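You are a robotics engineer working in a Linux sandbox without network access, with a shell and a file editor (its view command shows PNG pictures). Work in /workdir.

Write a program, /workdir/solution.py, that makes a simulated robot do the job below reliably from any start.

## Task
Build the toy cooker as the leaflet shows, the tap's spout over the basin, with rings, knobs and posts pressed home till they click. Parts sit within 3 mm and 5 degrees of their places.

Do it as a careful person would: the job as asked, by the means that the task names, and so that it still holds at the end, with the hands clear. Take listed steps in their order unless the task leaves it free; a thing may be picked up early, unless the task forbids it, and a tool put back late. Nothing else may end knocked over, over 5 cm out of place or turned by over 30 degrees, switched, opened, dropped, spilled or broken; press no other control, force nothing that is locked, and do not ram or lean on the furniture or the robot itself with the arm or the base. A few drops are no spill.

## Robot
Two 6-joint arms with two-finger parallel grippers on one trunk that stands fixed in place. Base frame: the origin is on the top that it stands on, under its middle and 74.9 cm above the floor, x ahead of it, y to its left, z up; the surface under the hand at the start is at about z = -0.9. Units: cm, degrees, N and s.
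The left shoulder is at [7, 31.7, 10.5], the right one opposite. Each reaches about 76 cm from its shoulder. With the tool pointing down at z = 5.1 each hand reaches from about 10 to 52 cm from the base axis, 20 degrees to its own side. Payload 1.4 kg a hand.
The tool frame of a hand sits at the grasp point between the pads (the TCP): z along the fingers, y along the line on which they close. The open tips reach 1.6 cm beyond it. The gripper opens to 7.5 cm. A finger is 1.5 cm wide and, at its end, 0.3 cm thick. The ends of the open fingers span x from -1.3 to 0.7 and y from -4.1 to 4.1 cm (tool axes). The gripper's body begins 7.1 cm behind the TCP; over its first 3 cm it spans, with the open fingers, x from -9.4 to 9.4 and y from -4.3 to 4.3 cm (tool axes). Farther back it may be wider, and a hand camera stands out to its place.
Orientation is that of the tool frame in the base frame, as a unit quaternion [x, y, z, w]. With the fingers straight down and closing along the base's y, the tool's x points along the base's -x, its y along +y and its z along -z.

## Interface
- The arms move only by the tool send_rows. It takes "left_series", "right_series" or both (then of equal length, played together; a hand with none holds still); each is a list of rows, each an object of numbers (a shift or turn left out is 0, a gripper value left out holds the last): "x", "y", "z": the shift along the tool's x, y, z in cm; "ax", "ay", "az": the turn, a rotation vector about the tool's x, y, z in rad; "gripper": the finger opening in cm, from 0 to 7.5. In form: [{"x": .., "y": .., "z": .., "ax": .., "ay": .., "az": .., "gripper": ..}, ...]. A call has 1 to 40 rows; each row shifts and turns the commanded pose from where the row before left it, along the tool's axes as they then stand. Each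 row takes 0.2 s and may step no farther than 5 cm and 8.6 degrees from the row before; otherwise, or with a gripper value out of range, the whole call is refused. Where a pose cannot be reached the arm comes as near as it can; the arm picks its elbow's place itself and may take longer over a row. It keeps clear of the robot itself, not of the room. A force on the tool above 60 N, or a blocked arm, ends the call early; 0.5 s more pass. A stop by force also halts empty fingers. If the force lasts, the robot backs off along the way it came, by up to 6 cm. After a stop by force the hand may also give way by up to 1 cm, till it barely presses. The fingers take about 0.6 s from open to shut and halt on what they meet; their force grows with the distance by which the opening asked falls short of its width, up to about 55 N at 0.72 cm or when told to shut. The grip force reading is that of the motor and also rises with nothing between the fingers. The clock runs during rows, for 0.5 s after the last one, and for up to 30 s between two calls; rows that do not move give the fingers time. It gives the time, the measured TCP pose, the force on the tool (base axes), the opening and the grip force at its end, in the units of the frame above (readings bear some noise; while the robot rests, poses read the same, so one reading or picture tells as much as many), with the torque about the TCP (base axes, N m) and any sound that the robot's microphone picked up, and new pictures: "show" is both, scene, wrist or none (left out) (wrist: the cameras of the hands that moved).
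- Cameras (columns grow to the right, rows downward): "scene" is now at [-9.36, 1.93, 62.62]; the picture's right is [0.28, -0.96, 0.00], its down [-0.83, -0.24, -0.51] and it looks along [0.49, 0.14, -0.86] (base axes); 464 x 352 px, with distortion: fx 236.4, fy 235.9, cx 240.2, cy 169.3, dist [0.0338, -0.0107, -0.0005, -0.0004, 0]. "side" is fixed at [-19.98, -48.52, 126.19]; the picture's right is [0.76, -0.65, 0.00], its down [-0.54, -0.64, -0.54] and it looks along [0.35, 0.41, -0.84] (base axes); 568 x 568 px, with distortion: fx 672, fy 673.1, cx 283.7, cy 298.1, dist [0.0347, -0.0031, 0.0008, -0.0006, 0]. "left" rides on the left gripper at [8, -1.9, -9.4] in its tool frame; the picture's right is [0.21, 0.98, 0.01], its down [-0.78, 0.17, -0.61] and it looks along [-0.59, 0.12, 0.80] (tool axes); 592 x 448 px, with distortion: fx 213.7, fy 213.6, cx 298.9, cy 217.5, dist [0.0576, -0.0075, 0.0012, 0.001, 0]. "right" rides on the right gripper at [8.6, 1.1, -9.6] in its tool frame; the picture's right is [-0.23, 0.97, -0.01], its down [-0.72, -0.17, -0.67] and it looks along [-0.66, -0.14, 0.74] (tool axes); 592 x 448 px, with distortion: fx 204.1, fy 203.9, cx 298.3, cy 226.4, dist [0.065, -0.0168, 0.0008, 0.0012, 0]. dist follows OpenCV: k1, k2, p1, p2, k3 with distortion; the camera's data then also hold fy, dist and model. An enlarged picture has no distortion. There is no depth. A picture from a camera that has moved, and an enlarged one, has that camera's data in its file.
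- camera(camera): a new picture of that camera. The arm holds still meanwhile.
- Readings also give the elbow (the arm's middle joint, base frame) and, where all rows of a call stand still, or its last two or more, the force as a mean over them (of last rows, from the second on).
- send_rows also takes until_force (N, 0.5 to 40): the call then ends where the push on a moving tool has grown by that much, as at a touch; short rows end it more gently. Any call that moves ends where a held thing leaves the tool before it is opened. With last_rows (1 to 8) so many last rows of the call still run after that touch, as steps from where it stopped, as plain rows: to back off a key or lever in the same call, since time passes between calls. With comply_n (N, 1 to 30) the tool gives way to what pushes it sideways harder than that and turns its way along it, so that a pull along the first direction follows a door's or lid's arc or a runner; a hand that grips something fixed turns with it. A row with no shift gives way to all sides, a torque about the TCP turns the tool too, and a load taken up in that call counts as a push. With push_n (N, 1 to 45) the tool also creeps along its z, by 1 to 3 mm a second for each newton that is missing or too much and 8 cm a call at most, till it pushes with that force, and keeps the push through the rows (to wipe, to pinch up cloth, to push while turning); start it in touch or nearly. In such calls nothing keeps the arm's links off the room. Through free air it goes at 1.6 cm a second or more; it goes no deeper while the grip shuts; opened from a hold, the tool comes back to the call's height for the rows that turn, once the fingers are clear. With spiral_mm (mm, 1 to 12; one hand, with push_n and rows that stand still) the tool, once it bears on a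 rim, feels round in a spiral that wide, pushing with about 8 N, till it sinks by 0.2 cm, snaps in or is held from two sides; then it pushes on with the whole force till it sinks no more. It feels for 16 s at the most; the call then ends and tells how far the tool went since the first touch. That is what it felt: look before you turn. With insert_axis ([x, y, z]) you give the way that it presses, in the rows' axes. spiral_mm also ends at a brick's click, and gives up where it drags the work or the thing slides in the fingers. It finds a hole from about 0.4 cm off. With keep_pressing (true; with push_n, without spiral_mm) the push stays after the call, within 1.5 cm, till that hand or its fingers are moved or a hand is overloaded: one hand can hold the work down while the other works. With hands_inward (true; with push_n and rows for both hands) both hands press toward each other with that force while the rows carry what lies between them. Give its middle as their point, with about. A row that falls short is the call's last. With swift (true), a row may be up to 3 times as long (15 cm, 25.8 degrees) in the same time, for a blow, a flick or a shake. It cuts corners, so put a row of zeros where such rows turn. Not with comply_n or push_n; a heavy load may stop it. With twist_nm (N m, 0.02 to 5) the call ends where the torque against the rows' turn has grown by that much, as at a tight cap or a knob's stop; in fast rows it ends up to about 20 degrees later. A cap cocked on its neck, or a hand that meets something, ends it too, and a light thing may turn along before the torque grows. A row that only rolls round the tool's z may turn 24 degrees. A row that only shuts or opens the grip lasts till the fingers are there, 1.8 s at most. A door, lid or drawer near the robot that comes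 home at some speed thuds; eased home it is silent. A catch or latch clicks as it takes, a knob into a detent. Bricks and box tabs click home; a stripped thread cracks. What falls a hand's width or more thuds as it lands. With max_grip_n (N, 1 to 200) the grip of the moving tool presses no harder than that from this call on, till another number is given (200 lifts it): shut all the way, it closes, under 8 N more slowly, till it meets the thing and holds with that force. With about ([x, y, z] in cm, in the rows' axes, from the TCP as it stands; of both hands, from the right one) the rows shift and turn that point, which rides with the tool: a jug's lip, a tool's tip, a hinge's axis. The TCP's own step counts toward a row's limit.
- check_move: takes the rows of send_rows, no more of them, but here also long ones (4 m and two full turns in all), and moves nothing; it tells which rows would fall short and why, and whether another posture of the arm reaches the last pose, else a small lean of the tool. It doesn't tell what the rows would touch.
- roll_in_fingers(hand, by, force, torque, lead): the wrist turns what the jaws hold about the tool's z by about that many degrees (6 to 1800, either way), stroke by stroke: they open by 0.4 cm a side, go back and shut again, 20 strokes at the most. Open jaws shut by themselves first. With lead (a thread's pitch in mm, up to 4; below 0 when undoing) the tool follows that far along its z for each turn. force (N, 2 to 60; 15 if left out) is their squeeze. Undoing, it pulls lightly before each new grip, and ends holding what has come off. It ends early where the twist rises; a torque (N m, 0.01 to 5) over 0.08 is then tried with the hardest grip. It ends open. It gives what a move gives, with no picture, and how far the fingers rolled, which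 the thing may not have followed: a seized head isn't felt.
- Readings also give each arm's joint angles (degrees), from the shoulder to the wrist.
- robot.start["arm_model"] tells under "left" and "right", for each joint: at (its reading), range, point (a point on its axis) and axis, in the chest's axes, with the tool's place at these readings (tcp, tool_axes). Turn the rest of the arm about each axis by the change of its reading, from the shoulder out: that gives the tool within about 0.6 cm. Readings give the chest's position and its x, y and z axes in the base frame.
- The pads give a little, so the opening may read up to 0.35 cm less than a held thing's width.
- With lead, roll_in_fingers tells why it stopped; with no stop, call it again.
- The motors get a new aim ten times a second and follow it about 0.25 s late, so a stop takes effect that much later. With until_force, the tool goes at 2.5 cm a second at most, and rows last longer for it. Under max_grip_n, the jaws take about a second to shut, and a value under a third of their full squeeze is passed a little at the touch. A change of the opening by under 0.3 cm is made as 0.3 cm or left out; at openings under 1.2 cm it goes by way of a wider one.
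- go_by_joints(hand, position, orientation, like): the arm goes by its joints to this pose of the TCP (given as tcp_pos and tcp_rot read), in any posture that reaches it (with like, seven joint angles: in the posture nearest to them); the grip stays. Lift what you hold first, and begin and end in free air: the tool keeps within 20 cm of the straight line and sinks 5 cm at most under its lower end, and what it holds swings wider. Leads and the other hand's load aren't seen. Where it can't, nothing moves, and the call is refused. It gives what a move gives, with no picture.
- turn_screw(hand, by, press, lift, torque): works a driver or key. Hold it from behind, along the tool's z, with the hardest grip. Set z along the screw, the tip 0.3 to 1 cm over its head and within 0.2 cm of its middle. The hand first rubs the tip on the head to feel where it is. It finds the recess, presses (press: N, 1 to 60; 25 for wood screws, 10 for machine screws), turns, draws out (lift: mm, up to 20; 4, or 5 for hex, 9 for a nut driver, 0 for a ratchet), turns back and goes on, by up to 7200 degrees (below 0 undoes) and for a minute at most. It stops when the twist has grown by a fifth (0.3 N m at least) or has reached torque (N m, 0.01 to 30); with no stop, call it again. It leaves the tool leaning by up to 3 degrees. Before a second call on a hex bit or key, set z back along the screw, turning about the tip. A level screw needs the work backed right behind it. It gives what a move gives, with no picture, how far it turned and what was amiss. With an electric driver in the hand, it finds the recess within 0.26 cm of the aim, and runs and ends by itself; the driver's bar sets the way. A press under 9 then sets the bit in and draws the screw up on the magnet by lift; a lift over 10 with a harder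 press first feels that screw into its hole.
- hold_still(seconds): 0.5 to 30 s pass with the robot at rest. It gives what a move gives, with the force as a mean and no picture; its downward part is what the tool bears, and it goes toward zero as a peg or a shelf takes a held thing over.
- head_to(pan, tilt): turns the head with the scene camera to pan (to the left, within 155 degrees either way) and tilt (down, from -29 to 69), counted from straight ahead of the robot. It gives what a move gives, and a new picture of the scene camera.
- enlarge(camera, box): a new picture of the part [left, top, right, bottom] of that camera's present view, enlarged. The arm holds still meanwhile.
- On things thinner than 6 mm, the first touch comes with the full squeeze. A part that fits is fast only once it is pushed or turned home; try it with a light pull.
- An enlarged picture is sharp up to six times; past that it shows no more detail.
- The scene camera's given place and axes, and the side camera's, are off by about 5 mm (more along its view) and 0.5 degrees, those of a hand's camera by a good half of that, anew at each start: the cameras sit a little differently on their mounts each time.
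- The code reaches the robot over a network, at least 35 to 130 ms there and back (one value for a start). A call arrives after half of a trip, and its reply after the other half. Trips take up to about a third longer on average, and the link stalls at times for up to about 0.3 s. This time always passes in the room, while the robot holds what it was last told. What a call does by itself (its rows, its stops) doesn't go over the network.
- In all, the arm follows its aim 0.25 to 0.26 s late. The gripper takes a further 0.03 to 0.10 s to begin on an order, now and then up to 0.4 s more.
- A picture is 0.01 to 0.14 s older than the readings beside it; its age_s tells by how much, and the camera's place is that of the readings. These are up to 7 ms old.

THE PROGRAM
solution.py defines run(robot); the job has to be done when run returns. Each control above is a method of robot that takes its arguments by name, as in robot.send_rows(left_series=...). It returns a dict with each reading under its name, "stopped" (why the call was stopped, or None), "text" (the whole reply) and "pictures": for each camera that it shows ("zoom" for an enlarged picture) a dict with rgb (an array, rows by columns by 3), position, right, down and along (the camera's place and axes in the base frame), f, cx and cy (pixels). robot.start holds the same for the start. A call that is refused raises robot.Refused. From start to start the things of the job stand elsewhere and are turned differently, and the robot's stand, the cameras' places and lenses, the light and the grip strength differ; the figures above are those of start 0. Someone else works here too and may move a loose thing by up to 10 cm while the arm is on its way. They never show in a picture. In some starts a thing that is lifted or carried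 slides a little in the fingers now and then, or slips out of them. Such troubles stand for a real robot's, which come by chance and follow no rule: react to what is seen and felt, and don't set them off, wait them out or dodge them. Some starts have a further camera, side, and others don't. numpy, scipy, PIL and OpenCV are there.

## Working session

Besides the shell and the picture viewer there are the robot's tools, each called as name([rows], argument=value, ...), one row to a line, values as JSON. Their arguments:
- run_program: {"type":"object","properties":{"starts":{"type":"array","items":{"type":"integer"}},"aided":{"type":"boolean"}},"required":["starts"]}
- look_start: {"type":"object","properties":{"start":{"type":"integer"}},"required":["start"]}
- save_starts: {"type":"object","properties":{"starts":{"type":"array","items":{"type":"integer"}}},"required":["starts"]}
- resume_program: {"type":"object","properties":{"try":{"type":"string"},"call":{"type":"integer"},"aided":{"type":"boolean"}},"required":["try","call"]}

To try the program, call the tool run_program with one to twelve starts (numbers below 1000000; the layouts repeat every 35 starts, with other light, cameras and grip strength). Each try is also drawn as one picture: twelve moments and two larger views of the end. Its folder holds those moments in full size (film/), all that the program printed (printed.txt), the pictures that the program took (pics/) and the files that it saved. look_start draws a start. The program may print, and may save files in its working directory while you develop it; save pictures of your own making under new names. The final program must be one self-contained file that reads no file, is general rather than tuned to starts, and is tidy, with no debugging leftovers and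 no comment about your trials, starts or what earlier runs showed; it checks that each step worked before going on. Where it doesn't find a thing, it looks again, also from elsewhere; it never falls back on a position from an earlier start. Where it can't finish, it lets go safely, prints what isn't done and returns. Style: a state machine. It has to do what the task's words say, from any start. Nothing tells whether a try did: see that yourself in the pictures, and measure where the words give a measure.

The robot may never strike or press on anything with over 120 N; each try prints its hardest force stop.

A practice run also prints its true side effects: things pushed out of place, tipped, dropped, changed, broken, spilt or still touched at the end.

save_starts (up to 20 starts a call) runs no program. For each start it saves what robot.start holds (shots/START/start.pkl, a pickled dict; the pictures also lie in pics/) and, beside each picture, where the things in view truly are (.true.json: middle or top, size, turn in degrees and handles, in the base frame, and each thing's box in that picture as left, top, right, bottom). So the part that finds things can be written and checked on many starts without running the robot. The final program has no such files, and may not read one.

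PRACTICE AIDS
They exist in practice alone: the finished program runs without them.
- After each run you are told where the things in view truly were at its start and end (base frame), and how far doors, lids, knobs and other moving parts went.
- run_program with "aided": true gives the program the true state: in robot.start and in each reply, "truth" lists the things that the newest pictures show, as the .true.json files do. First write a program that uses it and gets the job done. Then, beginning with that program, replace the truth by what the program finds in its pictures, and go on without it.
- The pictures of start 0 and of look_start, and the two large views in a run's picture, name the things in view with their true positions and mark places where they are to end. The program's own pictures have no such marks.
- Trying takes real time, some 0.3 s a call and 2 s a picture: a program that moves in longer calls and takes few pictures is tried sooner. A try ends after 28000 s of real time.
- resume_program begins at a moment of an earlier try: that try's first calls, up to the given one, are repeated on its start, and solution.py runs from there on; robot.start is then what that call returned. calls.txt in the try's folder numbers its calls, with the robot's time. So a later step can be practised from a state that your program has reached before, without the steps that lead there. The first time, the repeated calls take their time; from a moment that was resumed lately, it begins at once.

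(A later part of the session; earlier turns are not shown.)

```bash
cd /workdir && cat src/f_survey.py
```

```text
# ---------------------------------------------------------------- finding things

def filled_rest(kinds):
    """The rest with the parts that start in it."""
    d, scale = REST, kinds["rest"].scale
    return [Thing(kinds["rest"], np.eye(4), None)] + [
        Thing(kinds[name], shift(*np.multiply((x, y, d["floor"]), scale)), "rest") for name, x, y in
        (("board", 0, d["board_y"]), ("post", -d["post_x"], d["post_y"]), ("post", d["post_x"], d["post_y"]))]


def best_of(tuples):
    return max(tuples, key=lambda values: values[0])


def sliding(things, reach, degrees, height=0.1):
    """The play of things that stand on the table as one."""
    upright = things[0].kind.round and abs(things[0].pose[2, 2]) > 0.9
    return Play(things, shift(*things[0].middle), (reach, reach, height), (0, 0, 0 if upright else degrees))


def leaning(thing, reach, degrees):
    """The play of a part that stands loosely in a slot."""
    return Play([thing], thing.pose @ shift(z=0.8), (reach, reach, reach / 3),
                (degrees, 0.1, 0.3) if thing.kind.name == "board" else degrees)


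class Finder:
    """Looks for things on the table: first by their colours, then by their outlines."""

    def __init__(self, room):
        self.room, self.refuted = room, {}              # by kind and camera, where a closer look has found nothing

    def cells(self, step, round_about=(25, 0), reach=95):
        """Points on the free part of the table that the arms can get at."""
        points = grid(*[np.arange(-reach, reach + 0.01, step)] * 2, [self.room.table]) + (*round_about[:2], 0)
        free = (self.room.inset(points) > 1) & (length(points[:, :2] - round_about[:2]) <= reach)
        free &= np.min([length(points[:, :2] - base[:2]) for base in ARM_BASES.values()], 0) < 78
        free &= box_distance(points, ROBOT_BOXES) > 1.5
        for thing in self.room.at("table"):
            free &= box_distance(carry(inverse(thing.pose), points + (0, 0, 1)), thing.kind.boxes[:1]) > 0.4
        return points[free]

    def top_view(self, pictures, maps, height=0.0):
        """The highest value that the pictures' maps have at that height over each cell of the room's grid."""
        cells = np.insert(np.indices(Room.CELLS[:2], float).reshape(2, -1).T, 2, self.room.table + height, 1)
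        return np.max([lookup(image, picture.pixels(cells + Room.CORNER)) for picture, image in zip(pictures, maps)],
                      0).reshape(Room.CELLS[:2])

    def map_table(self, pictures):
        top = ndimage.binary_opening(self.top_view(pictures, [p.colour("table") for p in pictures]) > 0.6, iterations=1)
        labels, count = ndimage.label(top)
        sizes = np.bincount(labels[top], minlength=count + 1)
        if sizes.max() < 1000:
            raise Trouble("the table is not to be seen")
        cells = np.argwhere(sizes[labels] > 120) + Room.CORNER[:2]
        corners = cv2.boxPoints(cv2.minAreaRect(cells.astype(np.float32)))
        self.room.edges = ConvexHull(corners).equations - (0, 0, 1)

    def map_clutter(self, pictures):
        """Takes whatever is neither table nor known for an obstacle, as high as the pictures allow it to be."""
        strange = [picture.strange(self.room.things) for picture in pictures]
        inside = self.room.inset(np.moveaxis(np.indices(Room.CELLS[:2]), 0, -1) + Room.CORNER[:2]) > 2.5
        standing = ndimage.binary_opening(inside & (self.top_view(pictures, strange) > 0))
        tallest = 2 * ndimage.maximum_filter(ndimage.distance_transform_edt(standing), 15)
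        heights = np.zeros(Room.CELLS[:2])
        for height in range(int(tallest.max())):
            standing &= (self.top_view(pictures, strange, height) > 0) & (height < tallest)
            heights += standing
        self.room.set_clutter(heights)

    def candidates(self, group, lies, pictures, cells, count):
        """The poses on these cells at which a group of things has the right colours, the best first."""
        kind, found = group[0].kind, []
        members = [(t.kind, inverse(group[0].pose) @ t.pose) for t in group
                   if t is group[0] or (t.place, t.kind.name) == ("rest", "post")]
        stands = [turn(Z, yaw * DEG) @ lie for lie in lies
                  for yaw in ([0] if kind.round and abs(lie[2, 2]) > 0.9 else range(0, 360, 12))]
        for picture in pictures:
            known = np.pad(picture.covered(self.room.things), 1)
            maps = [np.where(known, np.float32(0.2), picture.colour(part.colour)) for part, _ in members]
            for stand in stands:
                probes = cells[:, None] + carry(stand @ members[-1][1], members[-1][0].skin[:3])
                poses = shift(*cells[lookup(maps[-1], picture.pixels(probes)).mean(1) > 0.25].T) @ stand
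                poses = poses[self.room.inset(carry(poses, kind.corners[:8])).min(1) > -3]
                scores = np.mean([colour_match(picture, part, inverse(picture.pose) @ poses @ place, image)
                                  for (part, place), image in zip(members, maps)], 0)
                best = np.argsort(-scores)[:300 // len(stands) + 10]
                found += [(scores[i], poses[i]) for i in best if scores[i] > 0.15]
        chosen, middle = [], shift(*kind.middle)
        for _, pose in sorted(found, key=lambda pair: -pair[0]):
            if len(chosen) < count:
                distances, angles = gap(np.reshape(chosen, (-1, 4, 4)) @ middle, pose @ middle)
                if not ((distances < 0.25 * kind.radius + 1.5) & (angles < 30 * DEG)).any():
                    chosen.append(pose)
        return chosen

    def in_sight(self, thing, picture):
        """The share of a thing that neither the robot nor a large thing hides in a picture."""
        points = carry(thing.pose, thing.kind.skin)
        there = carry(inverse(picture.pose), points)
        concealed = self.room.concealed(points, picture.pose[None, :3, 3]) & (not thing.kind.large)
        return (picture.holds(picture.project(there)) & ~picture.behind_robot(there) & ~concealed).mean()

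    def match(self, group, pose, picture, reach, degrees, rounds):
        """Fits a group to a picture near a pose; gives a merit from 0 to 1, the pose, and the share in sight."""
        things = copy_at(group, pose)
        plays = [sliding(things, reach, degrees)]
        plays += [leaning(t, 0.06, 2 if t.kind.name == "board" else 0.3) for t in things[1:] if t.place == "rest"]
        fit = Fit([picture], things, plays, [thing for thing in self.room.things if thing not in group])
        fit.search(things[:4], rounds, 200 * len(plays)).polish()
        merits = [fit.merit(thing) for thing in things[:len(plays)]]
        merit = min(np.mean(merits), 1.2 * merits[0]) * ramp(fit.colour(things[0]), 0.05, 0.4)
        self.fit = fit  #D
        return merit, things[0].pose, self.in_sight(things[0], picture)

    def confirm(self, group, view, camera):
        """Whether a group still stands about where it did, as far as a view or else a closer look can tell."""
        merit, pose, shown = self.match(group, group[0].pose, view, 0.2, 1, 0)
        if merit < 0.4 and shown > 0.7:
            merit, pose, _ = self.match(group, group[0].pose, camera.zoom(group[0].corners, 3), 0.4, 4, 6)
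            note("confirm", group[0].kind.name, "%.2f" % merit)  #D
            if merit < 0.3:
                return False
            set_down(group, pose)
        return True

    def showing(self, parts, picture):
        """How well those of these parts that are in view show at their places on the block."""
        block = self.room.block
        fit = Fit([picture], [block] + parts, [Play([picture], block.pose, 0.4, 0.6)], self.room.things)
        fit.search([block], 7).polish(0.15)
        self.fit = fit  #D
        return {part: fit.quality(part) for part in parts if fit.shows(part)}

    def judge(self, group, pose, picture, reach, degrees, trust=1.0):
        """The merit and the pose of a find; a small part has to be in plain sight."""
        merit, pose, shown = self.match(group, pose, picture, reach, degrees, 6)
        return trust * merit * (1 if group[0].kind.large else ramp(shown, 0.4, 0.9)), pose

    def recognise(self, group, picture, near):
        """The merit and the pose of the best fit of a group near a point."""
        kind, fits = group[0].kind, [(0, None)]
        cells = self.cells(0.7 + kind.radius / 30, near, 3)
        for i, lie in enumerate(kind.lies):
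            trust = 0.75 if kind.round and i else 1                     # plain sides fit more easily than the top
            for pose in self.candidates(group, [lie], [picture], cells, 5 if kind.name == "tap" else 3):
                if best_of(fits)[0] * kind.contrast < 0.7 * trust:
                    fits.append(self.judge(group, pose, picture, 0.4 + kind.radius / 25, 8, trust))
        merit, best = best_of(fits)
        if merit > 0.1:
            fits += [self.judge(group, pose, picture, 0.25, 3) for pose in self.lookalikes(kind, best)]
        return best_of(fits)

    def lookalikes(self, kind, pose):
        """The poses that are easily taken for this one: the rest turned about its posts, the tap about its column."""
        if kind.name == "rest":
            return [pose @ shift(y=2 * REST["post_y"] * kind.scale) @ turn(Z, np.pi)]
        rolled = [turn(Z, heading(pose @ ON_ITS_SIDE) - heading(lie @ ON_ITS_SIDE)) @ lie for lie in kind.lies]
        return [shift(*(pose - other)[:2, 3], self.room.table) @ other for other in rolled if kind.name == "tap"]

    def find(self, group, views, camera, least=0.38):
        """Takes closer looks where a missing group last was, and at likely places in the views, till it is found."""
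        first, kind, looked_at, found = group[0], group[0].kind, [], [(least, None, None)]
        refuted = self.refuted.setdefault((kind.name, camera), [])

        def closer_look(pose):
            return camera.zoom(np.vstack([thing.corners for thing in copy_at(group, pose)]), 3)

        if first.place and camera.name == "scene":
            found.append((*self.judge(group, first.pose, closer_look(first.pose), 0.6, 4), first.place))
            note("  recall", kind.name, "%.2f" % found[-1][0])  #D
        for pose in self.candidates(group, kind.lies, views, self.cells(0.8 + kind.radius / 18), 60):
            middle = Thing(kind, pose).middle
            if len(looked_at) == 4 or found[-1][0] > 0.55:
                break
            if all(length(middle - point) > 3 for point in refuted + looked_at):
                looked_at.append(middle)
                found.append((*self.recognise(group, closer_look(pose), middle), "table"))
                note("  look", kind.name, middle[:2], "%.2f" % found[-1][0])  #D
                if found[-1][0] < least - 0.1:
                    refuted.append(middle)
        _, pose, place = best_of(found)
        if place:
            first.place = place
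            self.room.missing.remove(group)
            self.room.things += set_down(group, pose)
            note("FOUND", kind.name, first.middle[:2], "%.2f" % _, first.pose[2, :3])  #D

    def find_missing(self, views, camera):
        """Large things go first and metal ones last, so that what is found cannot be taken for the others."""
        for group in sorted(self.room.missing, key=lambda g: (g[0].kind.colour == "metal", -g[0].kind.radius)):
            self.find(group, views, camera)

    def find_sized(self, make, views, camera):
        """Finds a thing whose size is not known yet."""
        kind, best, pictures = make(1.0), (0.2, []), []
        for pose in self.candidates([Thing(kind, np.eye(4))], kind.lies, views, self.cells(2), 4):
            thing = Thing(kind, pose)
            if not pictures or length(thing.middle - pictures[-1][1]) > 5:
                if best[0] > 0.5:
                    break
                pictures.append((camera.zoom(carry(pose, kind.corners), 5), thing.middle))
            picture, eye = pictures[-1][0], pictures[-1][0].pose[:3, 3]
            sight = shift(*thing.middle)
            sight[:3, :3] = np.transpose([*halo(eye - thing.middle, 4)[:2], unit(eye - thing.middle)])
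            plays = [Play([thing], sight, (0, 0, 4.5), 0), sliding([thing], kind.radius / 10, 8, 0)]
            fit = Fit([picture], [thing], plays)
            if fit.search([thing], 9, 600).polish(0.5).quality(thing) > best[0]:
                foot = (thing.pose @ inverse(kind.lies[0]))[:3, 3]
                sized = make((eye[2] - self.room.table) / (eye[2] - foot[2]))
                pose = shift(*eye + sized.scale * (foot - eye)) @ turn(Z, heading(thing.pose)) @ sized.lies[0]
                best = fit.quality(thing), [Thing(sized, pose)]
        note("SIZED", kind.name, "%.2f" % best[0], [(t.middle[:2], round(t.kind.scale, 3)) for t in best[1]])  #D
        self.room.things += best[1]


# ---------------------------------------------------------------- calibration

class Calibration:
    """Works out from views of the block how joint readings and camera mounts are off, and the toy's size."""
    BLOCK_SPREADS = np.array([2, 2, 0.6, 2 * DEG, 0.03])                # place, heading, size
    HEAD_SPREADS = np.array([[0.5, 0.5, 0.9, 0.5 * DEG, 0.5 * DEG, 0.5 * DEG],          # the camera's mount
                             [0.8, 0.8, 0.2, 0.7 * DEG, 1.0 * DEG, 0]])                 # the mast's foot
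    ARM_SPREADS = np.array([np.array([1.2, 1.0, 1.5, 2.8, 2.5, 2.8]) * DEG,             # the joints' zeros
                            [0.25, 0.25, 0.25, 0.3 * DEG, 0.3 * DEG, 0.3 * DEG],        # the camera's mount
                            [0.4, 0.4, 0.3, 0.7 * DEG, 1.3 * DEG, 0],                   # the arm's foot
                            0.3 * SAG + 0.03 * DEG, 0.5 * BACKLASH])
    UNSTEADY = np.r_[[0.05] * 3, [0.13 * DEG] * 3]                      # what no calibration explains

    def __init__(self, room, head, block):
        self.room, self.head, self.block = room, head, block
        self.first = np.r_[block.pose[:2, 3], room.table, heading(block.pose), block.kind.scale]
        self.sightings = {camera: [] for camera in [head] + room.arms}
        self.values = np.zeros(17 + self.ARM_SPREADS.size * len(room.arms))

    def postures(self, arm, planner, count):
        """Postures, unlike each other and near the block, from which a hand's camera sees it."""
        top = carry(self.block.pose, self.block.kind.points[self.block.kind.points[:, 2] == 0][::9])
        q, eyes, seen = planner.lookouts(arm, top, 60, 40000)
        good = seen.mean(1) >= np.clip(np.sort(seen.mean(1))[-6 * count:].min(initial=1), 0.5, 0.85)
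        q, away = q[good], length(eyes - top.mean(0))[good]
        if len(q) < count:
            raise Trouble(f"the {arm.side} hand's camera cannot be brought to see the block")
        chosen = [np.argsort(away)[len(q) // 2]]
        while len(chosen) < count:
            unlike = length((q[:, None] - q[chosen]) * (1.3, 1, 1, 1, 1, 0.6)).min(1)
            chosen.append((unlike / (away + 25)).argmax())
        return q[chosen]

    def add(self, camera, picture, shifts, degrees):
        """Measures the camera's pose, which may be off by that much, against the block; tells whether it could."""
        frame = picture.pose if camera is self.head else camera.tool
        lever, play = inverse(picture.pose) @ frame, Play([picture], frame, shifts, degrees)
        fit = Fit([picture], [self.block], [play], self.room.things)
        for _ in range(3):
            fit.undo()
            if fit.search([self.block], 11, 700).polish(0.4).quality(self.block) > 0.55:
                break
        note("sight", camera.name, "q %.2f" % fit.quality(self.block), fit.values * play.spreads / np.repeat((1, DEG), 3))  #D
        if fit.quality(self.block) > 0.45:
            doubt = np.linalg.inv(fit.knowledge + 0.01 * np.eye(6)) * np.outer(play.spreads, play.spreads)
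            relative = inverse(self.block.pose) @ picture.pose
            relative[:3, 3] /= self.block.kind.scale
            weights = np.linalg.inv(np.linalg.cholesky(2 * doubt + np.diag(self.UNSTEADY ** 2)))
            self.sightings[camera].append((picture.given, camera.slack, relative, lever, weights))
            self.solve()
        return fit.quality(self.block) > 0.45

    def check(self, pan, tilt):
        """Adds a view of the head, turned by that much from the block, which must not have moved meanwhile."""
        self.head.turn_to(*self.head.angles_for(self.block.middle, (pan, tilt)))
        if not self.add(self.head, self.head.zoom(self.block.corners, 2), 0.5, 0.5):
            raise Trouble("the block is not where it was")

    def adopt(self, values):
        own = values[5:17].reshape(2, 6) * self.HEAD_SPREADS
        self.head.mount_error, self.head.base = own[0], twist(own[1])
        for arm, own in zip(self.room.arms, values[17:].reshape(-1, 5, 6) * self.ARM_SPREADS):
            arm.offsets, arm.mount_error, arm.base = own[0], own[1], arm.given_base @ twist(own[2])
            arm.sag, arm.backlash = SAG + own[3], abs(BACKLASH + own[4])
        x, y, self.room.table, yaw, scale = self.first + values[:5] * self.BLOCK_SPREADS
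        return shift(x, y, self.room.table + BLOCK["high"] * scale) @ turn(Z, yaw), scale

    def misses(self, values):
        pose, scale = self.adopt(values)
        out = [values]
        for camera, sightings in self.sightings.items():
            if sightings:
                given, slack, relative, lever, weights = (np.array(column) for column in zip(*sightings))
                relative[:, :3, 3] *= scale
                miss = untwist(inverse(pose @ relative @ lever) @ camera.true_pose(given, slack) @ lever)
                miss = weights @ miss[..., None]
                out.append((miss / (1 + (miss ** 2).sum(1, keepdims=True) / 40) ** 0.3).ravel())
        return np.concatenate(out)

    def solve(self):
        self.values = least_squares(self.misses, self.values, method="lm", xtol=1e-4, ftol=1e-5).x
        self.block.pose, scale = self.adopt(self.values)
        self.block.kind = make_block(scale)
```

```bash
cd /workdir && cat src/b_parts.py
```

```text
# ---------------------------------------------------------------- the parts

CHAMFER, CLICK_FORCE = 0.15, 48                         # the hardest push for a click, in N
BLOCK = dict(long=27.0, wide=17.0, high=6.5, body=6.1, basin=2.44, tap=1.2, post_long=2.46, post_wide=1.86)
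BASIN = dict(high=2.6, rim=2.8, inner=2.15, body=2.39, sunk=1.8, foot=0.28)
TAP = dict(tenon=1.14, sunk=1.6, collar=1.7, neck=0.72, column=0.66, high=4.8, arm=3.99, out=3.3, pipe=0.43,
           nozzle=2.62, bend=0.62)
RING = dict(high=1.5, radius=2.7, first=0.645, pitch=0.342, fillet=0.07)
KNOB = dict(high=2.0, radius=1.4, dot=0.5, fillet=0.46)
POST = dict(long=2.4, wide=1.8, shoulder=12.7, high=14.3, pin=0.5, groove=0.665, sunk=2.2)
BOARD = dict(long=22.1, thick=0.6, high=10.4, bevel=0.07)
PLANK = dict(long=27.0, wide=4.0, high=1.6, hole=0.62)
REST = dict(long=25.0, wide=9.0, high=2.2, floor=0.6, post_x=8.5, post_y=-2.2, board_y=2.4, play=0.24)
LEAFLET = dict(long=42.0, deep=19.3, high=26.5)

# The leaflet's steps in their order: the kind of part, and its place from the middle of the block's top.
STEPS = (("basin", (7.0, -0.6, -BASIN["sunk"])),
         ("tap", (7.0, 4.0, 0)),
         ("ring", (-8.8, 0.3, 0)), ("ring", (-2.0, 0.3, 0)),
         ("red knob", (-8.8, -6.0, 0)), ("red knob", (-2.0, -6.0, 0)), ("blue knob", (7.0, -6.0, 0)),
         ("post", (-11.8, 6.9, -POST["sunk"])), ("post", (11.8, 6.9, -POST["sunk"])),
         ("board", (0, 6.9, 0)),
         ("plank", (0, 6.9, POST["shoulder"] - POST["sunk"])))


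class Kind:
    """What all parts of one kind share: the outline that cameras see, the bulk, and the ways to hold them.

    The methods take the lengths of the nominal toy and store them multiplied by its scale.
    """

    def __init__(self, name, colour, scale, folds=1, entry=0.0, drop=0.0, clicks=False, squeeze=200):
        self.name, self.colour, self.scale, self.clicks = name, colour, scale, clicks
        self.entry = entry * scale                      # how far the part goes in from the first touch
        self.drop = drop * scale                        # how far above its seat it may be let go
        self.squeeze = squeeze                          # the hardest grip that it gets, in N
        self.round = folds > 4
        self.contrast = 0.7 if name == "tap" else 1     # it mirrors the table, and so shows less of its outline
        self.twins = turn(Z, np.arange(folds) * 2 * np.pi / folds)
        self.marks, self.tubes, self.boxes, self.solids = [], [], [], []
        self.grasps, self.settles, self.widths, self.costs, self.lies = [], [], [], [], []
        self.skirt = np.zeros((0, 3))                   # points beside a large thing that do not have its colour

    def line(self, a, b, count):
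        a, b = np.array(a) * self.scale, np.array(b) * self.scale
        self.marks += [(a + (b - a) * (i + 1) / (count + 1), unit(b - a)) for i in range(count)]

    def rectangle(self, x, y, z, long, wide, step):
        for k in (-0.5, 0.5):
            self.line((x - long / 2, y + k * wide, z), (x + long / 2, y + k * wide, z), int(long / step))
            self.line((x + k * long, y - wide / 2, z), (x + k * long, y + wide / 2, z), int(wide / step))

    def circle(self, x, y, z, radius, count):
        for a in np.arange(count) * 2 * np.pi / count:
            c, s = np.cos(a), np.sin(a)
            self.marks.append((np.array([x + radius * c, y + radius * s, z]) * self.scale, np.array([-s, c, 0])))

    def tube(self, a, b, radius, count):
        self.tubes.append((np.array(a) * self.scale, np.array(b) * self.scale, radius * self.scale, count))

    def bulk(self, x, y, low, high, long, wide, sides=4):
        """An upright prism, with that many sides, that hides things and must not be run into."""
        middle, half = np.array([[x, y, (low + high) / 2], [long / 2, wide / 2, (high - low) / 2]]) * self.scale
        self.boxes.append((middle, half))
        self.solids.append(prism(middle, half, sides))

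    def cuboid(self, low, high, long, wide, step):
        self.bulk(0, 0, low, high, long, wide)
        for z in (low, high):
            self.rectangle(0, 0, z, long, wide, step)
        for x, y in grid((-long / 2, long / 2), (-wide / 2, wide / 2)):
            self.line((x, y, low), (x, y, high), int((high - low) / step))

    def cylinder(self, low, high, radius, count):
        self.bulk(0, 0, low, high, 2 * radius, 2 * radius, 12)
        self.tube((0, 0, low), (0, 0, high), radius, count)

    def grasp(self, point, swing, tilt, beyond, width, cost, lie=np.eye(4), skew=None):
        """A grasp from above whose fingertips reach that far beyond the point, tilted about the closing line.

        The hand may also come askew by that turn either way; the pads then set the part square as they close.
        """
        skews = [np.eye(4)] if skew is None else [np.eye(4), skew, inverse(skew)]
        self.settles += [len(self.grasps)] * len(skews)
        for askew, more in zip(skews, (0, 2.5, 2.5)):
            self.grasps.append(shift(*np.array(point) * self.scale) @ inverse(lie) @ turn(Z, swing * DEG) @ askew
                               @ turn(Y, -tilt * DEG) @ POINTING_DOWN @ shift(z=beyond - FINGER_TIP))
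            self.widths.append(width * self.scale)
            self.costs.append(cost + more)

    def finish(self, *lies):
        """Takes the turns in which the part can lie on a table, the usual one first."""
        self.points, self.directions = (np.array(v) for v in zip(*self.marks))
        self.grasps, self.widths, self.costs = np.array(self.grasps), np.array(self.widths), np.array(self.costs)
        self.corners = np.vstack([middle + half * CUBE for middle, half in self.boxes])
        self.middle = (self.corners.min(0) + self.corners.max(0)) / 2
        self.radius, self.lengthwise = length(self.corners - self.middle).max(), np.ptp(self.corners, axis=0).argmax()
        self.large = self.radius > 6
        for lie in lies:
            lowest = carry(lie, self.outline(self.middle + 99 * lie[0, :3])[0] - self.middle)[:, 2].min()
            self.lies.append(shift(z=-lowest) @ lie @ shift(*-self.middle))
        balls = []
        for middle, half in self.boxes:
            r = np.clip(half.min(), 0.6, 1.4)
            spans = [np.linspace(-h, h, int(np.ceil(h / r * 0.8)) + 1) for h in np.maximum(half - 0.8 * r, 0)]
            balls += [(*(middle + p), r) for p in grid(*spans)]
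        self.balls = np.array(balls)
        low, high = self.corners.min(0), self.corners.max(0)
        cloud = low + (high - low) * (np.arange(1500)[:, None] * (0.8192, 0.6710, 0.5497) % 1)
        self.skin = cloud[hidden(cloud, cloud + 1e-3, self.solids, 0.08)][:60]      # points that lie within the part
        return self

    def outline(self, eye):
        """The points and directions of the edges, with the flanks of round bodies as seen from that point."""
        points, directions = [self.points], [self.directions]
        for a, b, radius, count in self.tubes:
            axis = unit(b - a)
            toward = eye - a - axis * ((eye - a) @ axis)
            near = radius / max(length(toward), radius)
            along = a + np.outer(np.arange(1, count + 1) / (count + 1), b - a) + radius * near * unit(toward)
            aside = radius * np.sqrt(1 - near ** 2) * np.cross(axis, unit(toward))
            points += [along + aside, along - aside]
            directions.append(np.tile(axis, (2 * count, 1)))
        return np.vstack(points), np.vstack(directions)

    def nearest_twin(self, pose, to):
        """Of the poses in which the part looks the same as in this one, the nearest to another."""
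        if self.round:
            between = inverse(pose) @ to
            return pose @ turn(Z, np.arctan2(between[1, 0] - between[0, 1], between[0, 0] + between[1, 1]))
        twins = pose @ self.twins
        return twins[gap(twins, to)[1].argmin()]


def prism(middle, half, sides=4):
    """The planes (normal and offset, negative inside) of an upright prism."""
    angles = np.arange(sides) * 2 * np.pi / sides
    normals = np.vstack([np.c_[np.cos(angles), np.sin(angles), 0 * angles], [[0, 0, 1], [0, 0, -1]]])
    reach = length(normals * half) * np.where(normals[:, 2] == 0, 1 if sides == 4 else np.cos(np.pi / sides), 1)
    return np.c_[normals, -reach - normals @ middle]


UPRIGHT, ON_ITS_SIDE, UPSIDE_DOWN = np.eye(4), turn(Y, np.pi / 2), turn(Y, np.pi)


def make_block(scale):
    d, kind = BLOCK, Kind("block", "wood", scale)
    kind.cuboid(-d["body"], 0, d["long"], d["wide"], 0.8)
    kind.circle(0, 0, -d["high"], 1, 4)                 # where its feet meet the table
    for name, (x, y, _) in STEPS:
        if name == "basin":
            kind.circle(x, y, 0, d["basin"], 32)
        elif name == "tap":
            kind.rectangle(x, y, 0, d["tap"], d["tap"], 0.29)
        elif name == "post":
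            kind.rectangle(x, y, 0, d["post_long"], d["post_wide"], 0.35)
        elif name == "ring" or "knob" in name:
            radius, high = (0.7, 0.95) if name == "ring" else (0.5, 1.25)
            kind.circle(x, y, high, radius - CHAMFER, 8)
            kind.tube((x, y, 0), (x, y, high - CHAMFER), radius, 3)
            kind.bulk(x, y, 0, high - CHAMFER, 2 * radius, 2 * radius, 8)
    x, y, _ = STEPS[0][1]
    for toward, wall, cost in ((0, d["long"] / 2 - x, 0), (-90, d["wide"] / 2 + y, 1.5)):
        width = wall - 0.8 * d["basin"]                 # one finger in the basin's hole, the other outside
        for swing, tilt in grid((toward + 90, toward - 90), (0, 12, 24, 36, -12)):
            tips = np.array([x, y, -1.5]) + carry(turn(Z, toward * DEG), np.array([[wall - width / 2, 0, 0]]))[0]
            tips += (0.022 * tilt - 0.6) * turn(Z, swing * DEG)[:3, 0]
            kind.grasp(tips, swing, tilt, 0, width, cost + (tilt / 25) ** 2)
    return kind.finish(UPRIGHT)


def add_round_grasps(kind, low, high, radius):
    for tilt in (0, 8, 16, 24, 32, 40, 46, -10, -20, -30, -36):
        tip = low + (0.3 + 0.7 * abs(np.sin(tilt * DEG))) / kind.scale
        kind.grasp((0, 0, tip), 0, tilt, 0, 2 * radius, (tilt / 25) ** 2)
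    for tilt in (55, 70, 90, 110, 125, 135, 150, 180, -45, -55, -70, -90, -110, -125, -135, -150):
        kind.grasp((0, 0, high / 2), 0, tilt, 0.4, 2 * radius, 4)


def make_basin(scale):
    d, kind = BASIN, Kind("basin", "metal", scale, 24, BASIN["sunk"], 0.4, squeeze=20)
    kind.cylinder(d["foot"], d["sunk"], d["body"], 4)
    kind.tube((0, 0, d["sunk"]), (0, 0, d["high"]), d["rim"], 3)
    kind.bulk(0, 0, d["sunk"], d["high"] - 0.05, 2 * d["rim"], 2 * d["rim"], 12)
    kind.circle(0, 0, 0, d["body"] - d["foot"], 12)
    for z, radius in ((d["foot"], d["body"]), (d["sunk"], d["rim"]), (d["high"] - 0.04, d["rim"] - 0.04),
                      (d["high"], d["inner"])):
        kind.circle(0, 0, z, radius, 36)
    add_round_grasps(kind, d["sunk"] - 0.3, d["high"], d["rim"])
    return kind.finish(UPRIGHT, UPSIDE_DOWN)


def make_ring(scale):
    d, kind = RING, Kind("ring", "striped", scale, 24, 0.95, clicks=True)
    kind.cylinder(0, d["high"] - d["fillet"], d["radius"], 3)
    kind.circle(0, 0, 0, d["radius"], 32)
    kind.circle(0, 0, d["high"] - d["fillet"], d["radius"] - d["fillet"], 32)
    for i in range(6):
        kind.circle(0, 0, d["high"], d["first"] + i * d["pitch"], 8 + 3 * i)
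    add_round_grasps(kind, 0, d["high"], d["radius"])
    return kind.finish(UPRIGHT, UPSIDE_DOWN)


def make_knob(scale, colour):
    d, kind = KNOB, Kind(colour + " knob", colour, scale, 24, 1.25, clicks=True)
    kind.cylinder(0, d["high"] - d["fillet"], d["radius"], 5)
    kind.bulk(0, 0, d["high"] - d["fillet"], d["high"], *[2 * (d["radius"] - d["fillet"])] * 2, 8)
    kind.circle(0, 0, 0, d["radius"], 28)
    kind.circle(0, 0, d["high"] - 0.3 * d["fillet"], d["radius"] - 0.3 * d["fillet"], 24)
    kind.circle(0, 0, d["high"], d["dot"], 16)
    add_round_grasps(kind, 0.1, d["high"], d["radius"])
    return kind.finish(UPRIGHT, ON_ITS_SIDE, UPSIDE_DOWN)


def make_tap(scale):
    """The origin lies under the collar, and the spout points along -y."""
    d, kind = TAP, Kind("tap", "metal", scale, 1, TAP["sunk"], 0.7)
    kind.cuboid(CHAMFER - d["sunk"], 0, d["tenon"], d["tenon"], 0.2)
    kind.rectangle(0, 0, -d["sunk"], *[d["tenon"] - 2 * CHAMFER] * 2, 0.2)
    kind.cuboid(0, d["neck"], d["collar"], d["collar"], 0.35)
    kind.cylinder(d["neck"], d["high"], d["column"], 14)
    kind.circle(0, 0, d["high"], d["column"] - 0.05, 14)
    bend = [(0, d["bend"] * (1 - np.sin(a)) - d["out"], d["arm"] - d["bend"] * (1 - np.cos(a)))
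            for a in np.arange(0, 91, 30) * DEG]
    pipe = [(0, -d["column"], d["arm"]), *bend, (0, -d["out"], d["nozzle"])]
    for a, b, count in zip(pipe, pipe[1:], (8, 1, 1, 1, 3)):
        kind.tube(a, b, d["pipe"], count)
    kind.circle(0, -d["out"], d["nozzle"], d["pipe"], 8)
    kind.bulk(0, -d["out"] / 2, d["arm"] - 0.3, d["arm"] + 0.3, 0.55, d["out"] - 0.3)
    kind.bulk(0, -d["out"], d["nozzle"], d["arm"] - 0.3, 2 * d["pipe"], 2 * d["pipe"], 8)
    span, sides = d["column"] + d["out"] + d["pipe"], (turn(Y, 93 * DEG), turn(Y, -93 * DEG))
    for lie, flip in itertools.product(sides, (0, 180)):
        downhill = lie[2, 0] * (1 if flip else -1)

        def add(point, swing, tilt, width, cost, skew=None):
            beyond = (0.75 * scale - 0.25 - 0.7 * abs(np.sin(tilt * DEG))) / np.cos(tilt * DEG)
            kind.grasp(point, swing + flip, tilt, beyond, width, cost, lie, skew)

        for tilt in (0, 15, -15) + ((28, 36, 41, 45, 48, -28) if downhill < 0 else (-22, -27, -31, -33, -35, 30, 42)):
            add((0, d["column"] - span / 2, 3.1 if tilt < -20 else 2.8), 0, tilt, span, 1.0)
        for tilt in (0, 20, 38, -20):
            add((0, 0, -0.7), 0, tilt, 0.6 * d["tenon"] + 0.4 * d["collar"], 2.0, turn(Z, 20 * DEG))
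            add((0, 0, 1.8), 0, tilt, 2 * d["column"], 2.0, turn(Z, 20 * DEG))
            add((0, 0.2 - d["out"], 3.55), 90, tilt, d["arm"] + d["pipe"] - d["nozzle"], 2.5, turn(Z, 20 * DEG))
    for swing, tilt in grid((90, -90), (0, 12, 24, 36, 46, 52, 58, 75, 93, 110, -12, -24, -36, -45, -60, -93, -110)):
        kind.grasp((0, 0, 3.2), swing, tilt, 0.8 if abs(tilt) < 50 else 0.3, 2 * d["column"], min((tilt / 30) ** 2, 3))
    for swing, tilt in grid((0, 180), (0, 8, 16, 26, -12)):
        kind.grasp((0, d["column"] - span / 2, 3.0), swing, tilt, 1.4, span, 0.8 + (tilt / 30) ** 2)
        kind.grasp((0, 0, 3.0), swing + 90, tilt, 1.4, 2 * d["column"], 0.5 + (tilt / 30) ** 2)
    return kind.finish(*sides, turn(X, 52 * DEG), turn(X, -93 * DEG))


def make_post(scale):
    d, kind = POST, Kind("post", "wood", scale, 2, POST["sunk"], clicks=True)
    kind.cuboid(CHAMFER, d["shoulder"], d["long"], d["wide"], 0.35)
    kind.rectangle(0, 0, 0, d["long"] - 2 * CHAMFER, d["wide"] - 2 * CHAMFER, 0.5)
    for x, y in grid((-d["long"] / 2, d["long"] / 2), (-d["groove"] / 2, d["groove"] / 2)):
        kind.line((x, y, d["sunk"]), (x, y, d["shoulder"]), 20)
        kind.line((x, y, d["sunk"]), (x, 0, d["sunk"]), 3)
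    kind.cylinder(d["shoulder"], d["high"] - CHAMFER, d["pin"], 3)
    kind.circle(0, 0, d["high"], d["pin"] - CHAMFER, 10)
    for swing, tilt, z in grid((0, 90), (0, 10, 20, 30, 40, 48, 56, 66, 74, 82, -20, -35, -45), (11.3, 9.3, 7)):
        kind.grasp((0, 0, z), swing, tilt, 1.3 if abs(tilt) < 42 else 0.4, d["long"] if swing else d["wide"],
                   (tilt / 35) ** 2 + swing / 120 + (0.4 if z > 11 else 0))
    return kind.finish(turn(X, np.pi / 2), ON_ITS_SIDE)


def make_board(scale):
    d, kind = BOARD, Kind("board", "teal", scale, 2, POST["shoulder"] - POST["sunk"], 1.5)
    kind.cuboid(0, d["high"] - d["bevel"] / 2, d["long"] - d["bevel"], d["thick"] - d["bevel"], 0.55)
    for x, tilt, deep in grid(np.arange(-4, 5) * 2.4, (20, 27, 34, 41, 48, 55, 62, -25, -35, -45), (1.0, 2.0, 3.0)):
        kind.grasp((x, 0, d["high"] - deep), 0, tilt, 1.2, d["thick"], (tilt / 45) ** 2 + (x / 6) ** 2 + 0.6 / deep,
                   skew=turn(X, 3.5 * DEG) if abs(x) < 5 and 30 < tilt < 50 else None)
    return kind.finish(turn(X, np.pi / 2))


def make_plank(scale):
    d, kind = PLANK, Kind("plank", "red", scale, 2, POST["high"] - POST["shoulder"])
    kind.cuboid(0, d["high"], d["long"], d["wide"], 0.5)
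    for name, (x, _, _) in STEPS:
        if name == "post":
            kind.circle(x, 0, d["high"], d["hole"], 14)
    for x, tilt in grid((-7, -3.5, 0, 3.5), (0, 10, 17, 24, 31, 38, 45, -15, -25, -34)):
        tip, cost = (0.3 + 0.7 * abs(np.sin(tilt * DEG))) / scale, (tilt / 30) ** 2 + (x / 4) ** 2
        kind.grasp((x, 0, tip), 0, tilt, 0, d["wide"], cost)
        kind.grasp((x, 0, tip + 0.4), 0, tilt, 0, d["wide"], cost + 1, skew=turn(X, 7 * DEG))
    return kind.finish(UPRIGHT)


def make_rest(scale):
    d, kind = REST, Kind("rest", "grey", scale)
    kind.cuboid(0, d["high"], d["long"], d["wide"], 0.7)
    kind.rectangle(0, d["post_y"], d["high"], 1.25, 1.25, 0.3)
    for x in -d["post_x"], d["post_x"]:
        kind.rectangle(x, d["post_y"], d["high"], POST["long"] + d["play"], POST["wide"] + d["play"], 0.33)
    return kind.finish(UPRIGHT)


def make_leaflet(scale):
    """A card folded to a roof whose ridge runs along x; the printed side faces -y."""
    d, kind = LEAFLET, Kind("leaflet", "grey", scale)
    for x, z in grid((-0.5, 0.5), (0, 1)):
        foot, ridge = (x * d["long"], -d["deep"] / 2, 0), (x * d["long"], 0, d["high"])
        kind.line(foot, ridge, 12)
        kind.line((0, *(ridge if z else foot)[1:]), ridge if z else foot, 16)
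    for low in np.arange(8) / 8:
        kind.bulk(0, 0, low * d["high"], (low + 1 / 8) * d["high"], d["long"], (1 - low) * d["deep"])
    kind.finish(UPRIGHT)
    face = scale * np.array([[d["long"], 0, 0], [0, d["deep"] / 2, d["high"]], [0, -d["deep"] / 2, 0]])
    kind.skin = grid(np.linspace(-0.46, 0.46, 10), (0.04, 0.15, 0.3, 0.5), [1]) @ face
    kind.skin = np.vstack([kind.skin, kind.skin * (0.8, 1, 0)])         # the card also hides the table under it
    kind.skirt = np.vstack([grid(np.linspace(-0.5, 0.5, 10), [-0.07], [1]),
                            grid((-0.55, 0.55), (0.03, 0.15, 0.3), [1])]) @ face
    kind.solids = []
    return kind


def make_kinds(scale):
    kinds = [make(scale) for make in (make_block, make_rest, make_basin, make_tap, make_ring, make_post,
                                      make_board, make_plank)]
    return {kind.name: kind for kind in kinds + [make_knob(scale, "red"), make_knob(scale, "blue")]}
```

```bash
cd /workdir && cat src/d_arm.py
```

```text
# ---------------------------------------------------------------- the head and the arms

class Camera:
    """What the head and the hands share; both tell the true pose of their camera from the one that is given."""

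    def __init__(self, robot, room, name):
        self.robot, self.room, self.name = robot, room, name
        self.lens = Lens(robot.start["pictures"][name])
        self.mount_error, self.casts = np.zeros(6), []  # the colour casts that the robot's own grey has shown
        self.slack = np.zeros(6)                        # where each joint lies in its backlash, from -1 to 1

    def develop(self, data):
        pose = self.true_pose(given_pose(data), self.slack)
        view = inverse(pose)
        hulls = [carry(view, np.add(middle, half * CUBE)) for middle, half in ROBOT_BOXES[:6]]
        balls = [np.c_[carry(view, MAST_BALLS[:, :3]), MAST_BALLS[:, 3]]]
        for arm in self.room.arms:
            centres, radii = arm.balls(arm.q[None], arm.opening)
            balls.append(np.c_[carry(view, centres[0]), radii + 0.3][-7 if arm is self else 0:])
            hulls += [carry(inverse(self.mount) if arm is self else view @ arm.tool, hull)
                      for hull in hand_hulls(arm.opening)]
        picture = Picture(data, pose, hulls, np.vstack(balls))
        if np.allclose(picture.focal, self.lens.focal, 0.01):
            own = cv2.erode(picture.covered([]).astype(np.uint8), np.ones((25, 25))) > 0
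            if own.mean() > 0.03:
                self.casts.append((np.median(picture.tones()[own], 0) - ROBOT_TONE) * (1, 1, 0))
        picture.cast = np.median(self.casts or [np.zeros(3)], 0)
        return picture

    def look(self):
        return self.develop(self.robot.camera(camera=self.name)["pictures"][self.name])

    def zoom(self, points, margin):
        """An enlarged picture of these points with a margin (cm) round them."""
        there = carry(inverse(self.pose), points)
        there = there[there[:, 2] > min(2, there[:, 2].max() - 1)]
        pixels = self.lens.project(there[:, None] + margin * halo(there)).reshape(-1, 2).clip(0, self.lens.size)
        size = np.clip(np.ptp(pixels, axis=0), self.lens.size[0] / 7, self.lens.size)
        low = np.clip((pixels.min(0) + pixels.max(0) - size) / 2, 0, self.lens.size - size)
        reply = self.robot.enlarge(camera=self.name, box=[int(v) for v in (*low, *(low + size))])
        return self.develop(reply["pictures"]["zoom"])


class Head(Camera):
    def __init__(self, robot, room):
        super().__init__(robot, room, "scene")
        self.base, self.given = np.eye(4), given_pose(robot.start["pictures"]["scene"])

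    @property
    def pose(self):
        return self.true_pose(self.given, self.slack)

    def true_pose(self, given, _slack):
        return self.base @ given @ twist(self.mount_error)

    def turn_to(self, pan, tilt):
        data = self.robot.head_to(pan=float(pan), tilt=float(tilt))["pictures"]["scene"]
        self.given = given_pose(data)
        return self.develop(data)

    def look_round(self, pans=(50, -50, 5)):
        return [self.turn_to(pan, 56) for pan in pans]

    @staticmethod
    def angles_for(point, aside):
        """The pan and tilt, in degrees, that look past a point by that much."""
        x, y, z = point - NECK
        return (np.degrees([np.arctan2(y, x), np.arctan2(-z, np.hypot(x, y))]) + aside).clip((-150, 0), (150, 68))

    def zoom(self, points, margin):
        """Turns first if the points are out of view, or show better past the arms from another angle."""
        angles = self.angles_for(points.mean(0), grid((0, 15, -15, 30, -30, 45, -45, 60, -60), (0, 15)))
        poses = [self.pose, *shift(*NECK) @ turn(Z, angles[:, 0] * DEG) @ turn(Y, angles[:, 1] * DEG) @ NECK_TO_EYE]
        centres, radii = (np.concatenate(column, -2 + i) for i, column in
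                          enumerate(zip(*[arm.balls(arm.q[None], arm.opening) for arm in self.room.arms])))
        shares = []
        for view in inverse(np.array(poses)):
            there = carry(view, points)
            shares.append((self.lens.holds(self.lens.project(there), 6 + 3 * margin)
                           & ~behind_balls(there, carry(view, centres[0]), radii + 1)).mean())
        if max(shares) > shares[0] + 0.1:
            self.turn_to(*angles[np.argmax(shares) - 1])
        return super().zoom(points, margin)


class Arm(Camera):
    """An arm with its hand and camera. Poses and joint angles are the true ones unless called read or given."""

    def __init__(self, robot, room, side):
        super().__init__(robot, room, side)
        self.side = side
        self.load = self.grasp = self.grip = self.held_at = None        # what it holds, how, where, and at what opening
        self.base = self.given_base = shift(*ARM_BASES[side])
        self.offsets, self.sag, self.backlash, self.read_q = np.zeros(6), SAG, BACKLASH, np.zeros(6)
        self.read(robot.start)
        self.command = self.read_q                      # the posture of the commanded pose
        self.aim, self.lead = self.q, np.zeros(6)       # the posture wanted, and by how much the command leads it
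        self.given_mount = inverse(tool_at(self.base, self.read_q)) @ given_pose(robot.start["pictures"][side])
        self.hand, self.clicks = hand_balls(self.given_mount[:3, 3]), 0

    # -- where it is

    def read(self, reply):
        pose = shift(*reply[self.side + "_tcp_pos"])
        pose[:3, :3] = Rotation.from_quat(reply[self.side + "_tcp_rot"]).as_matrix()
        read_q = joints_for(self.given_base, pose)
        self.slack = np.clip(self.slack - (read_q - self.read_q) / (self.backlash + 1e-6), -1, 1)
        self.read_q, self.opening, self.reply = read_q, reply[self.side + "_grip_width"], reply

    def as_true(self, read_q, slack=0):
        return read_q + self.offsets + self.sag * own_weight(read_q) + self.backlash * slack

    def as_read(self, q):
        guess = 2 * q - self.as_true(q)
        return guess + q - self.as_true(guess)

    @property
    def q(self):
        return self.as_true(self.read_q, self.slack)

    @property
    def tool(self):
        return tool_at(self.base, self.q)

    @property
    def target(self):
        return tool_at(self.base, self.aim)

    @property
    def stowed(self):
        return abs(self.aim - STOWED).max() < 8 * DEG

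    @property
    def force(self):
        return np.array(self.reply[self.side + "_contact_force"])

    @property
    def mount(self):
        return self.given_mount @ twist(self.mount_error)

    @property
    def pose(self):
        return self.tool @ self.mount

    def true_pose(self, given, slack):
        read_q = joints_for(self.given_base, given @ inverse(self.given_mount))
        return tool_at(self.base, self.as_true(read_q, slack)) @ self.mount

    def limits(self, margin=0.0):
        return JOINT_LOW + self.offsets + margin, JOINT_HIGH + self.offsets - margin

    def open_hand(self, opening):
        """The centres of the hand's balls in the tool frame, for one or many openings."""
        return self.hand[:, :3] + np.multiply.outer(np.multiply.outer(opening / 2, self.hand[:, 4]), (0, 1, 0))

    def balls(self, q, opening, loaded=False):
        """Centres and radii of balls that cover the hand, what it holds, and the links, in postures q[n, 6]."""
        frames = links(self.base, q)
        groups = [(frames[-1], self.open_hand(opening), self.hand[:, 3])]
        if loaded and self.load:
            groups.append((frames[-1] @ self.grip, self.load.kind.balls[:, :3], self.load.kind.balls[:, 3]))
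        groups += [(frames[link], balls[:, :3], balls[:, 3]) for link, balls in LINK_BALLS.items()]
        return (np.concatenate([carry(frame, centres) for frame, centres, _ in groups], 1),
                np.concatenate([radii for _, _, radii in groups]))

    def fits(self, kind):
        """Which grasps keep all of the hand but its pads clear of the part."""
        room = box_distance(carry(kind.grasps, self.open_hand(kind.widths + 1.6)), kind.boxes) - self.hand[:, 3]
        return (room > np.where(self.hand[:, 4] == 0, 0.6, 0.1)).all(1)

    def way_up(self, tool, height):
        """Postures that lift the fingertips straight up from a pose; the hand tips where the wrist needs it."""
        way, tilt, (low, high) = [joints_for(self.base, tool)], 0.0, self.limits(1.5 * DEG)
        hinge = shift(*(tool @ shift(z=FINGER_TIP))[:3, 3]) @ turn(Z, way[0][0])
        for z in np.arange(0.5, height + 0.01, 0.5):
            tilts = tilt + np.array([0, 0.5, -0.5, 1, -1, 1.5, -1.5, 2, -2, 3, -3, 5, -5, 8, -8]) * DEG
            q = np.nan_to_num(joints_for(self.base, shift(z=z) @ hinge @ turn(Y, tilts) @ inverse(hinge) @ tool))
            good = np.flatnonzero(((q > low) & (q < high)).all(1) & (q[:, 2] > 25 * DEG))
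            if len(good) == 0:
                break
            tilt = tilts[good[0]]
            way.append(q[good[0]])
        return np.array(way)

    # -- moving it

    def call(self, rows, **options):
        reply = self.robot.send_rows(**{self.side + "_series": rows}, **options)
        for arm in self.room.arms:
            arm.read(reply)
        self.clicks += any(word in str(self.reply.get("heard")) for word in ("snap", "click"))
        if self.load:
            self.load.pose = self.tool @ self.grip

    def pick_up(self, thing, grasp, grip):
        self.load, self.grasp, self.grip, self.held_at, thing.place = thing, grasp, grip, self.opening, "hand"

    @property
    def has_lost_load(self):
        return self.load is not None and self.opening < max(self.held_at - 0.8, self.held_at / 2)

    def send(self, commands):
        """Takes the commanded pose through these read postures, one a row."""
        commands = np.vstack([self.command, commands])
        poses = tool_at(self.given_base, commands)
        self.call([dict(zip(("x", "y", "z", "ax", "ay", "az"), map(float, step)))
                   for step in untwist(inverse(poses[:-1]) @ poses[1:])])
        self.command = commands[-1]
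        if self.reply["stopped"] or self.has_lost_load:
            passed = np.linspace(commands[:-1], commands[1:], 9).reshape(-1, 6)
            reset = "is now the measured" in self.reply["text"]
            self.command = self.read_q if reset else passed[length(passed - self.read_q).argmin()]
            self.aim, self.lead = self.as_true(self.command), np.zeros(6)
            raise Trouble(self.reply["stopped"] or f"the {self.load.kind.name} has slipped out of the fingers")
        short = re.search(r"short by ([\d.]+) cm and ([\d.]+)", self.reply["text"])
        if short and float(short[1]) + float(short[2]) / 10 > 0.55:
            raise Trouble(f"the {self.side} arm has fallen short of its aim")

    def follow(self, way, pace, lead=None):
        """Moves the aim along a line of postures, easing in and out, by at most that pace (cm a row)."""
        if not np.isfinite(way).all():
            raise Trouble(f"out of the {self.side} arm's reach")
        leads = np.linspace(self.lead, self.lead if lead is None else lead, len(way) + 1)[1:]
        line = np.vstack([self.command, np.clip(self.as_read(way) + leads, JOINT_LOW, JOINT_HIGH)])
        poses = tool_at(self.given_base, line)
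        distances, angles = gap(poses[:-1], poses[1:])
        gone = np.r_[0, np.cumsum(np.max([distances, 34 * angles, 28 * abs(np.diff(line, axis=0)).max(1)], 0) + 1e-6)]
        calls = int(gone[-1] / pace / 36) + 1
        count = int(min(gone[-1] / pace / calls + 4, 2 * gone[-1] / pace + 2))
        speeds = np.minimum(np.minimum(np.arange(count), np.arange(count)[::-1]) + 1, 4)
        for call in range(calls):
            along = gone[-1] * (call + np.cumsum(speeds) / speeds.sum()) / calls
            self.send(np.transpose([np.interp(along, gone, joint) for joint in line.T]))
        self.aim, self.lead = way[-1], leads[-1]

    def swing(self, way):
        self.follow(way[1:], 2.6 if self.load else 4.0, np.zeros(6))

    def travel(self, q, margin=2.5):
        """Goes to a posture by a way that keeps clear of everything."""
        if not np.isfinite(q).all():
            raise Trouble(f"out of the {self.side} arm's reach")
        if abs(q - self.aim).max() > 0.5 * DEG:
            for way in self.room.path(self, q, margin):
                self.swing(way)

    def hover(self, tool, height=10.0):
        """Travels to a place above a pose where the hand is well clear of everything."""
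        way = self.way_up(tool, height)
        room = self.room.clearances(self, np.nan_to_num(way), self.opening, loaded=True)[0]
        self.travel(way[(np.minimum(room, 3) - 0.01 * abs(np.arange(len(way)) - 3)).argmax()])

    def descend(self, tool):
        """Comes down on a pose from above."""
        self.follow(self.way_up(tool, self.target[2, 3] - tool[2, 3])[::-1], 1.0)

    def rise(self, height):
        self.follow(self.way_up(self.target, height), 1.5)

    def slide(self, tool, pace=1.0):
        """Takes the tool straight to a pose."""
        self.follow(joints_for(self.base, blend(self.target, tool, np.linspace(0, 1, 13)[1:])), pace)

    def lean(self, lead, pace=1.0):
        """Changes by how much the command leads the aim."""
        self.follow(np.tile(self.aim, (12, 1)), pace, lead)

    def settle(self, within, tries):
        """Makes up for what the soft joints lag behind."""
        for _ in range(tries):
            distance, angle = gap(self.tool, self.target)
            if distance + 3 * angle > within:
                self.lean(np.clip(self.lead + self.aim - self.q, -4 * DEG, 4 * DEG))

    def stray(self):
        """The change of posture that would undo what the tool has turned and gone sideways from its aim."""
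        return joints_for(self.base, shift(z=self.tool[2, 3] - self.target[2, 3]) @ self.target) - self.q

    def step_down(self, depth):
        self.follow(joints_for(self.base, shift(z=-depth) @ self.target)[None], 0.6, self.lead + 0.8 * self.stray())

    @property
    def held_up(self):
        """By how much something keeps the tool above its aim."""
        return self.tool[2, 3] - self.target[2, 3]

    def bear_down(self, point, most):
        """Leads the soft joints so that they press straight down at a point, harder and harder, till a click."""
        clicks = self.clicks
        for force in np.arange(most % 6 + 6, most + 1, 6):
            more = np.clip(self.force + (0, 0, -force), (-3, -3, -9), 3) * (0.4, 0.4, 1)
            lead = self.lead + joint_torques(links(self.base, self.q), point, more) / STIFFNESS
            if self.clicks > clicks or length(self.as_read(self.aim) + lead - self.read_q) > 21 * DEG:
                break
            self.lean(lead, 0.6)
            note("  push", force, self.force, self.reply[self.side + "_moment"], self.clicks - clicks, "%.1f" % (length(lead) / DEG))  #D

    def haul(self, tools, lift):
        """Drags a heavy thing through these poses, bearing some of its weight (N); the joints' lag is made up for."""
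        self.lean(self.lead + joint_torques(links(self.base, self.q), self.tool[:3, 3], (0, 0, lift)) / STIFFNESS, 0.6)
        for q in joints_for(self.base, tools):
            lead = self.lead + 0.7 * (self.aim - self.q)
            if length(q + lead - self.q) > 23 * DEG:
                break
            self.follow(np.linspace(self.aim, q, 4)[1:], 0.8, lead)
            note("  haul", untwist(inverse(self.target) @ self.tool) / np.repeat((1, DEG), 3), "%.1f" % (length(lead) / DEG), self.opening, self.force)  #D

    def relax(self):
        """Takes the place where the tool has got to as its aim, so that it pushes no more."""
        for _ in range(2):
            self.follow(np.linspace(self.aim, self.q, 12), 1.5, np.zeros(6))

    def set_jaws(self, opening, force=200):
        self.call([{"gripper": float(np.clip(opening, 0, WIDEST))}, {"x": 0.0}], max_grip_n=force)

    def resync(self):
        """Makes sure, in free air, that the robot has the commanded pose where this program thinks it is."""
        pose = tool_at(self.given_base, self.command)
        self.read(self.robot.go_by_joints(hand=self.side, position=pose[:3, 3].tolist(),
                                          orientation=Rotation.from_matrix(pose[:3, :3]).as_quat().tolist(),
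                                          like=list(self.reply[self.side + "_joint angles"])))
```

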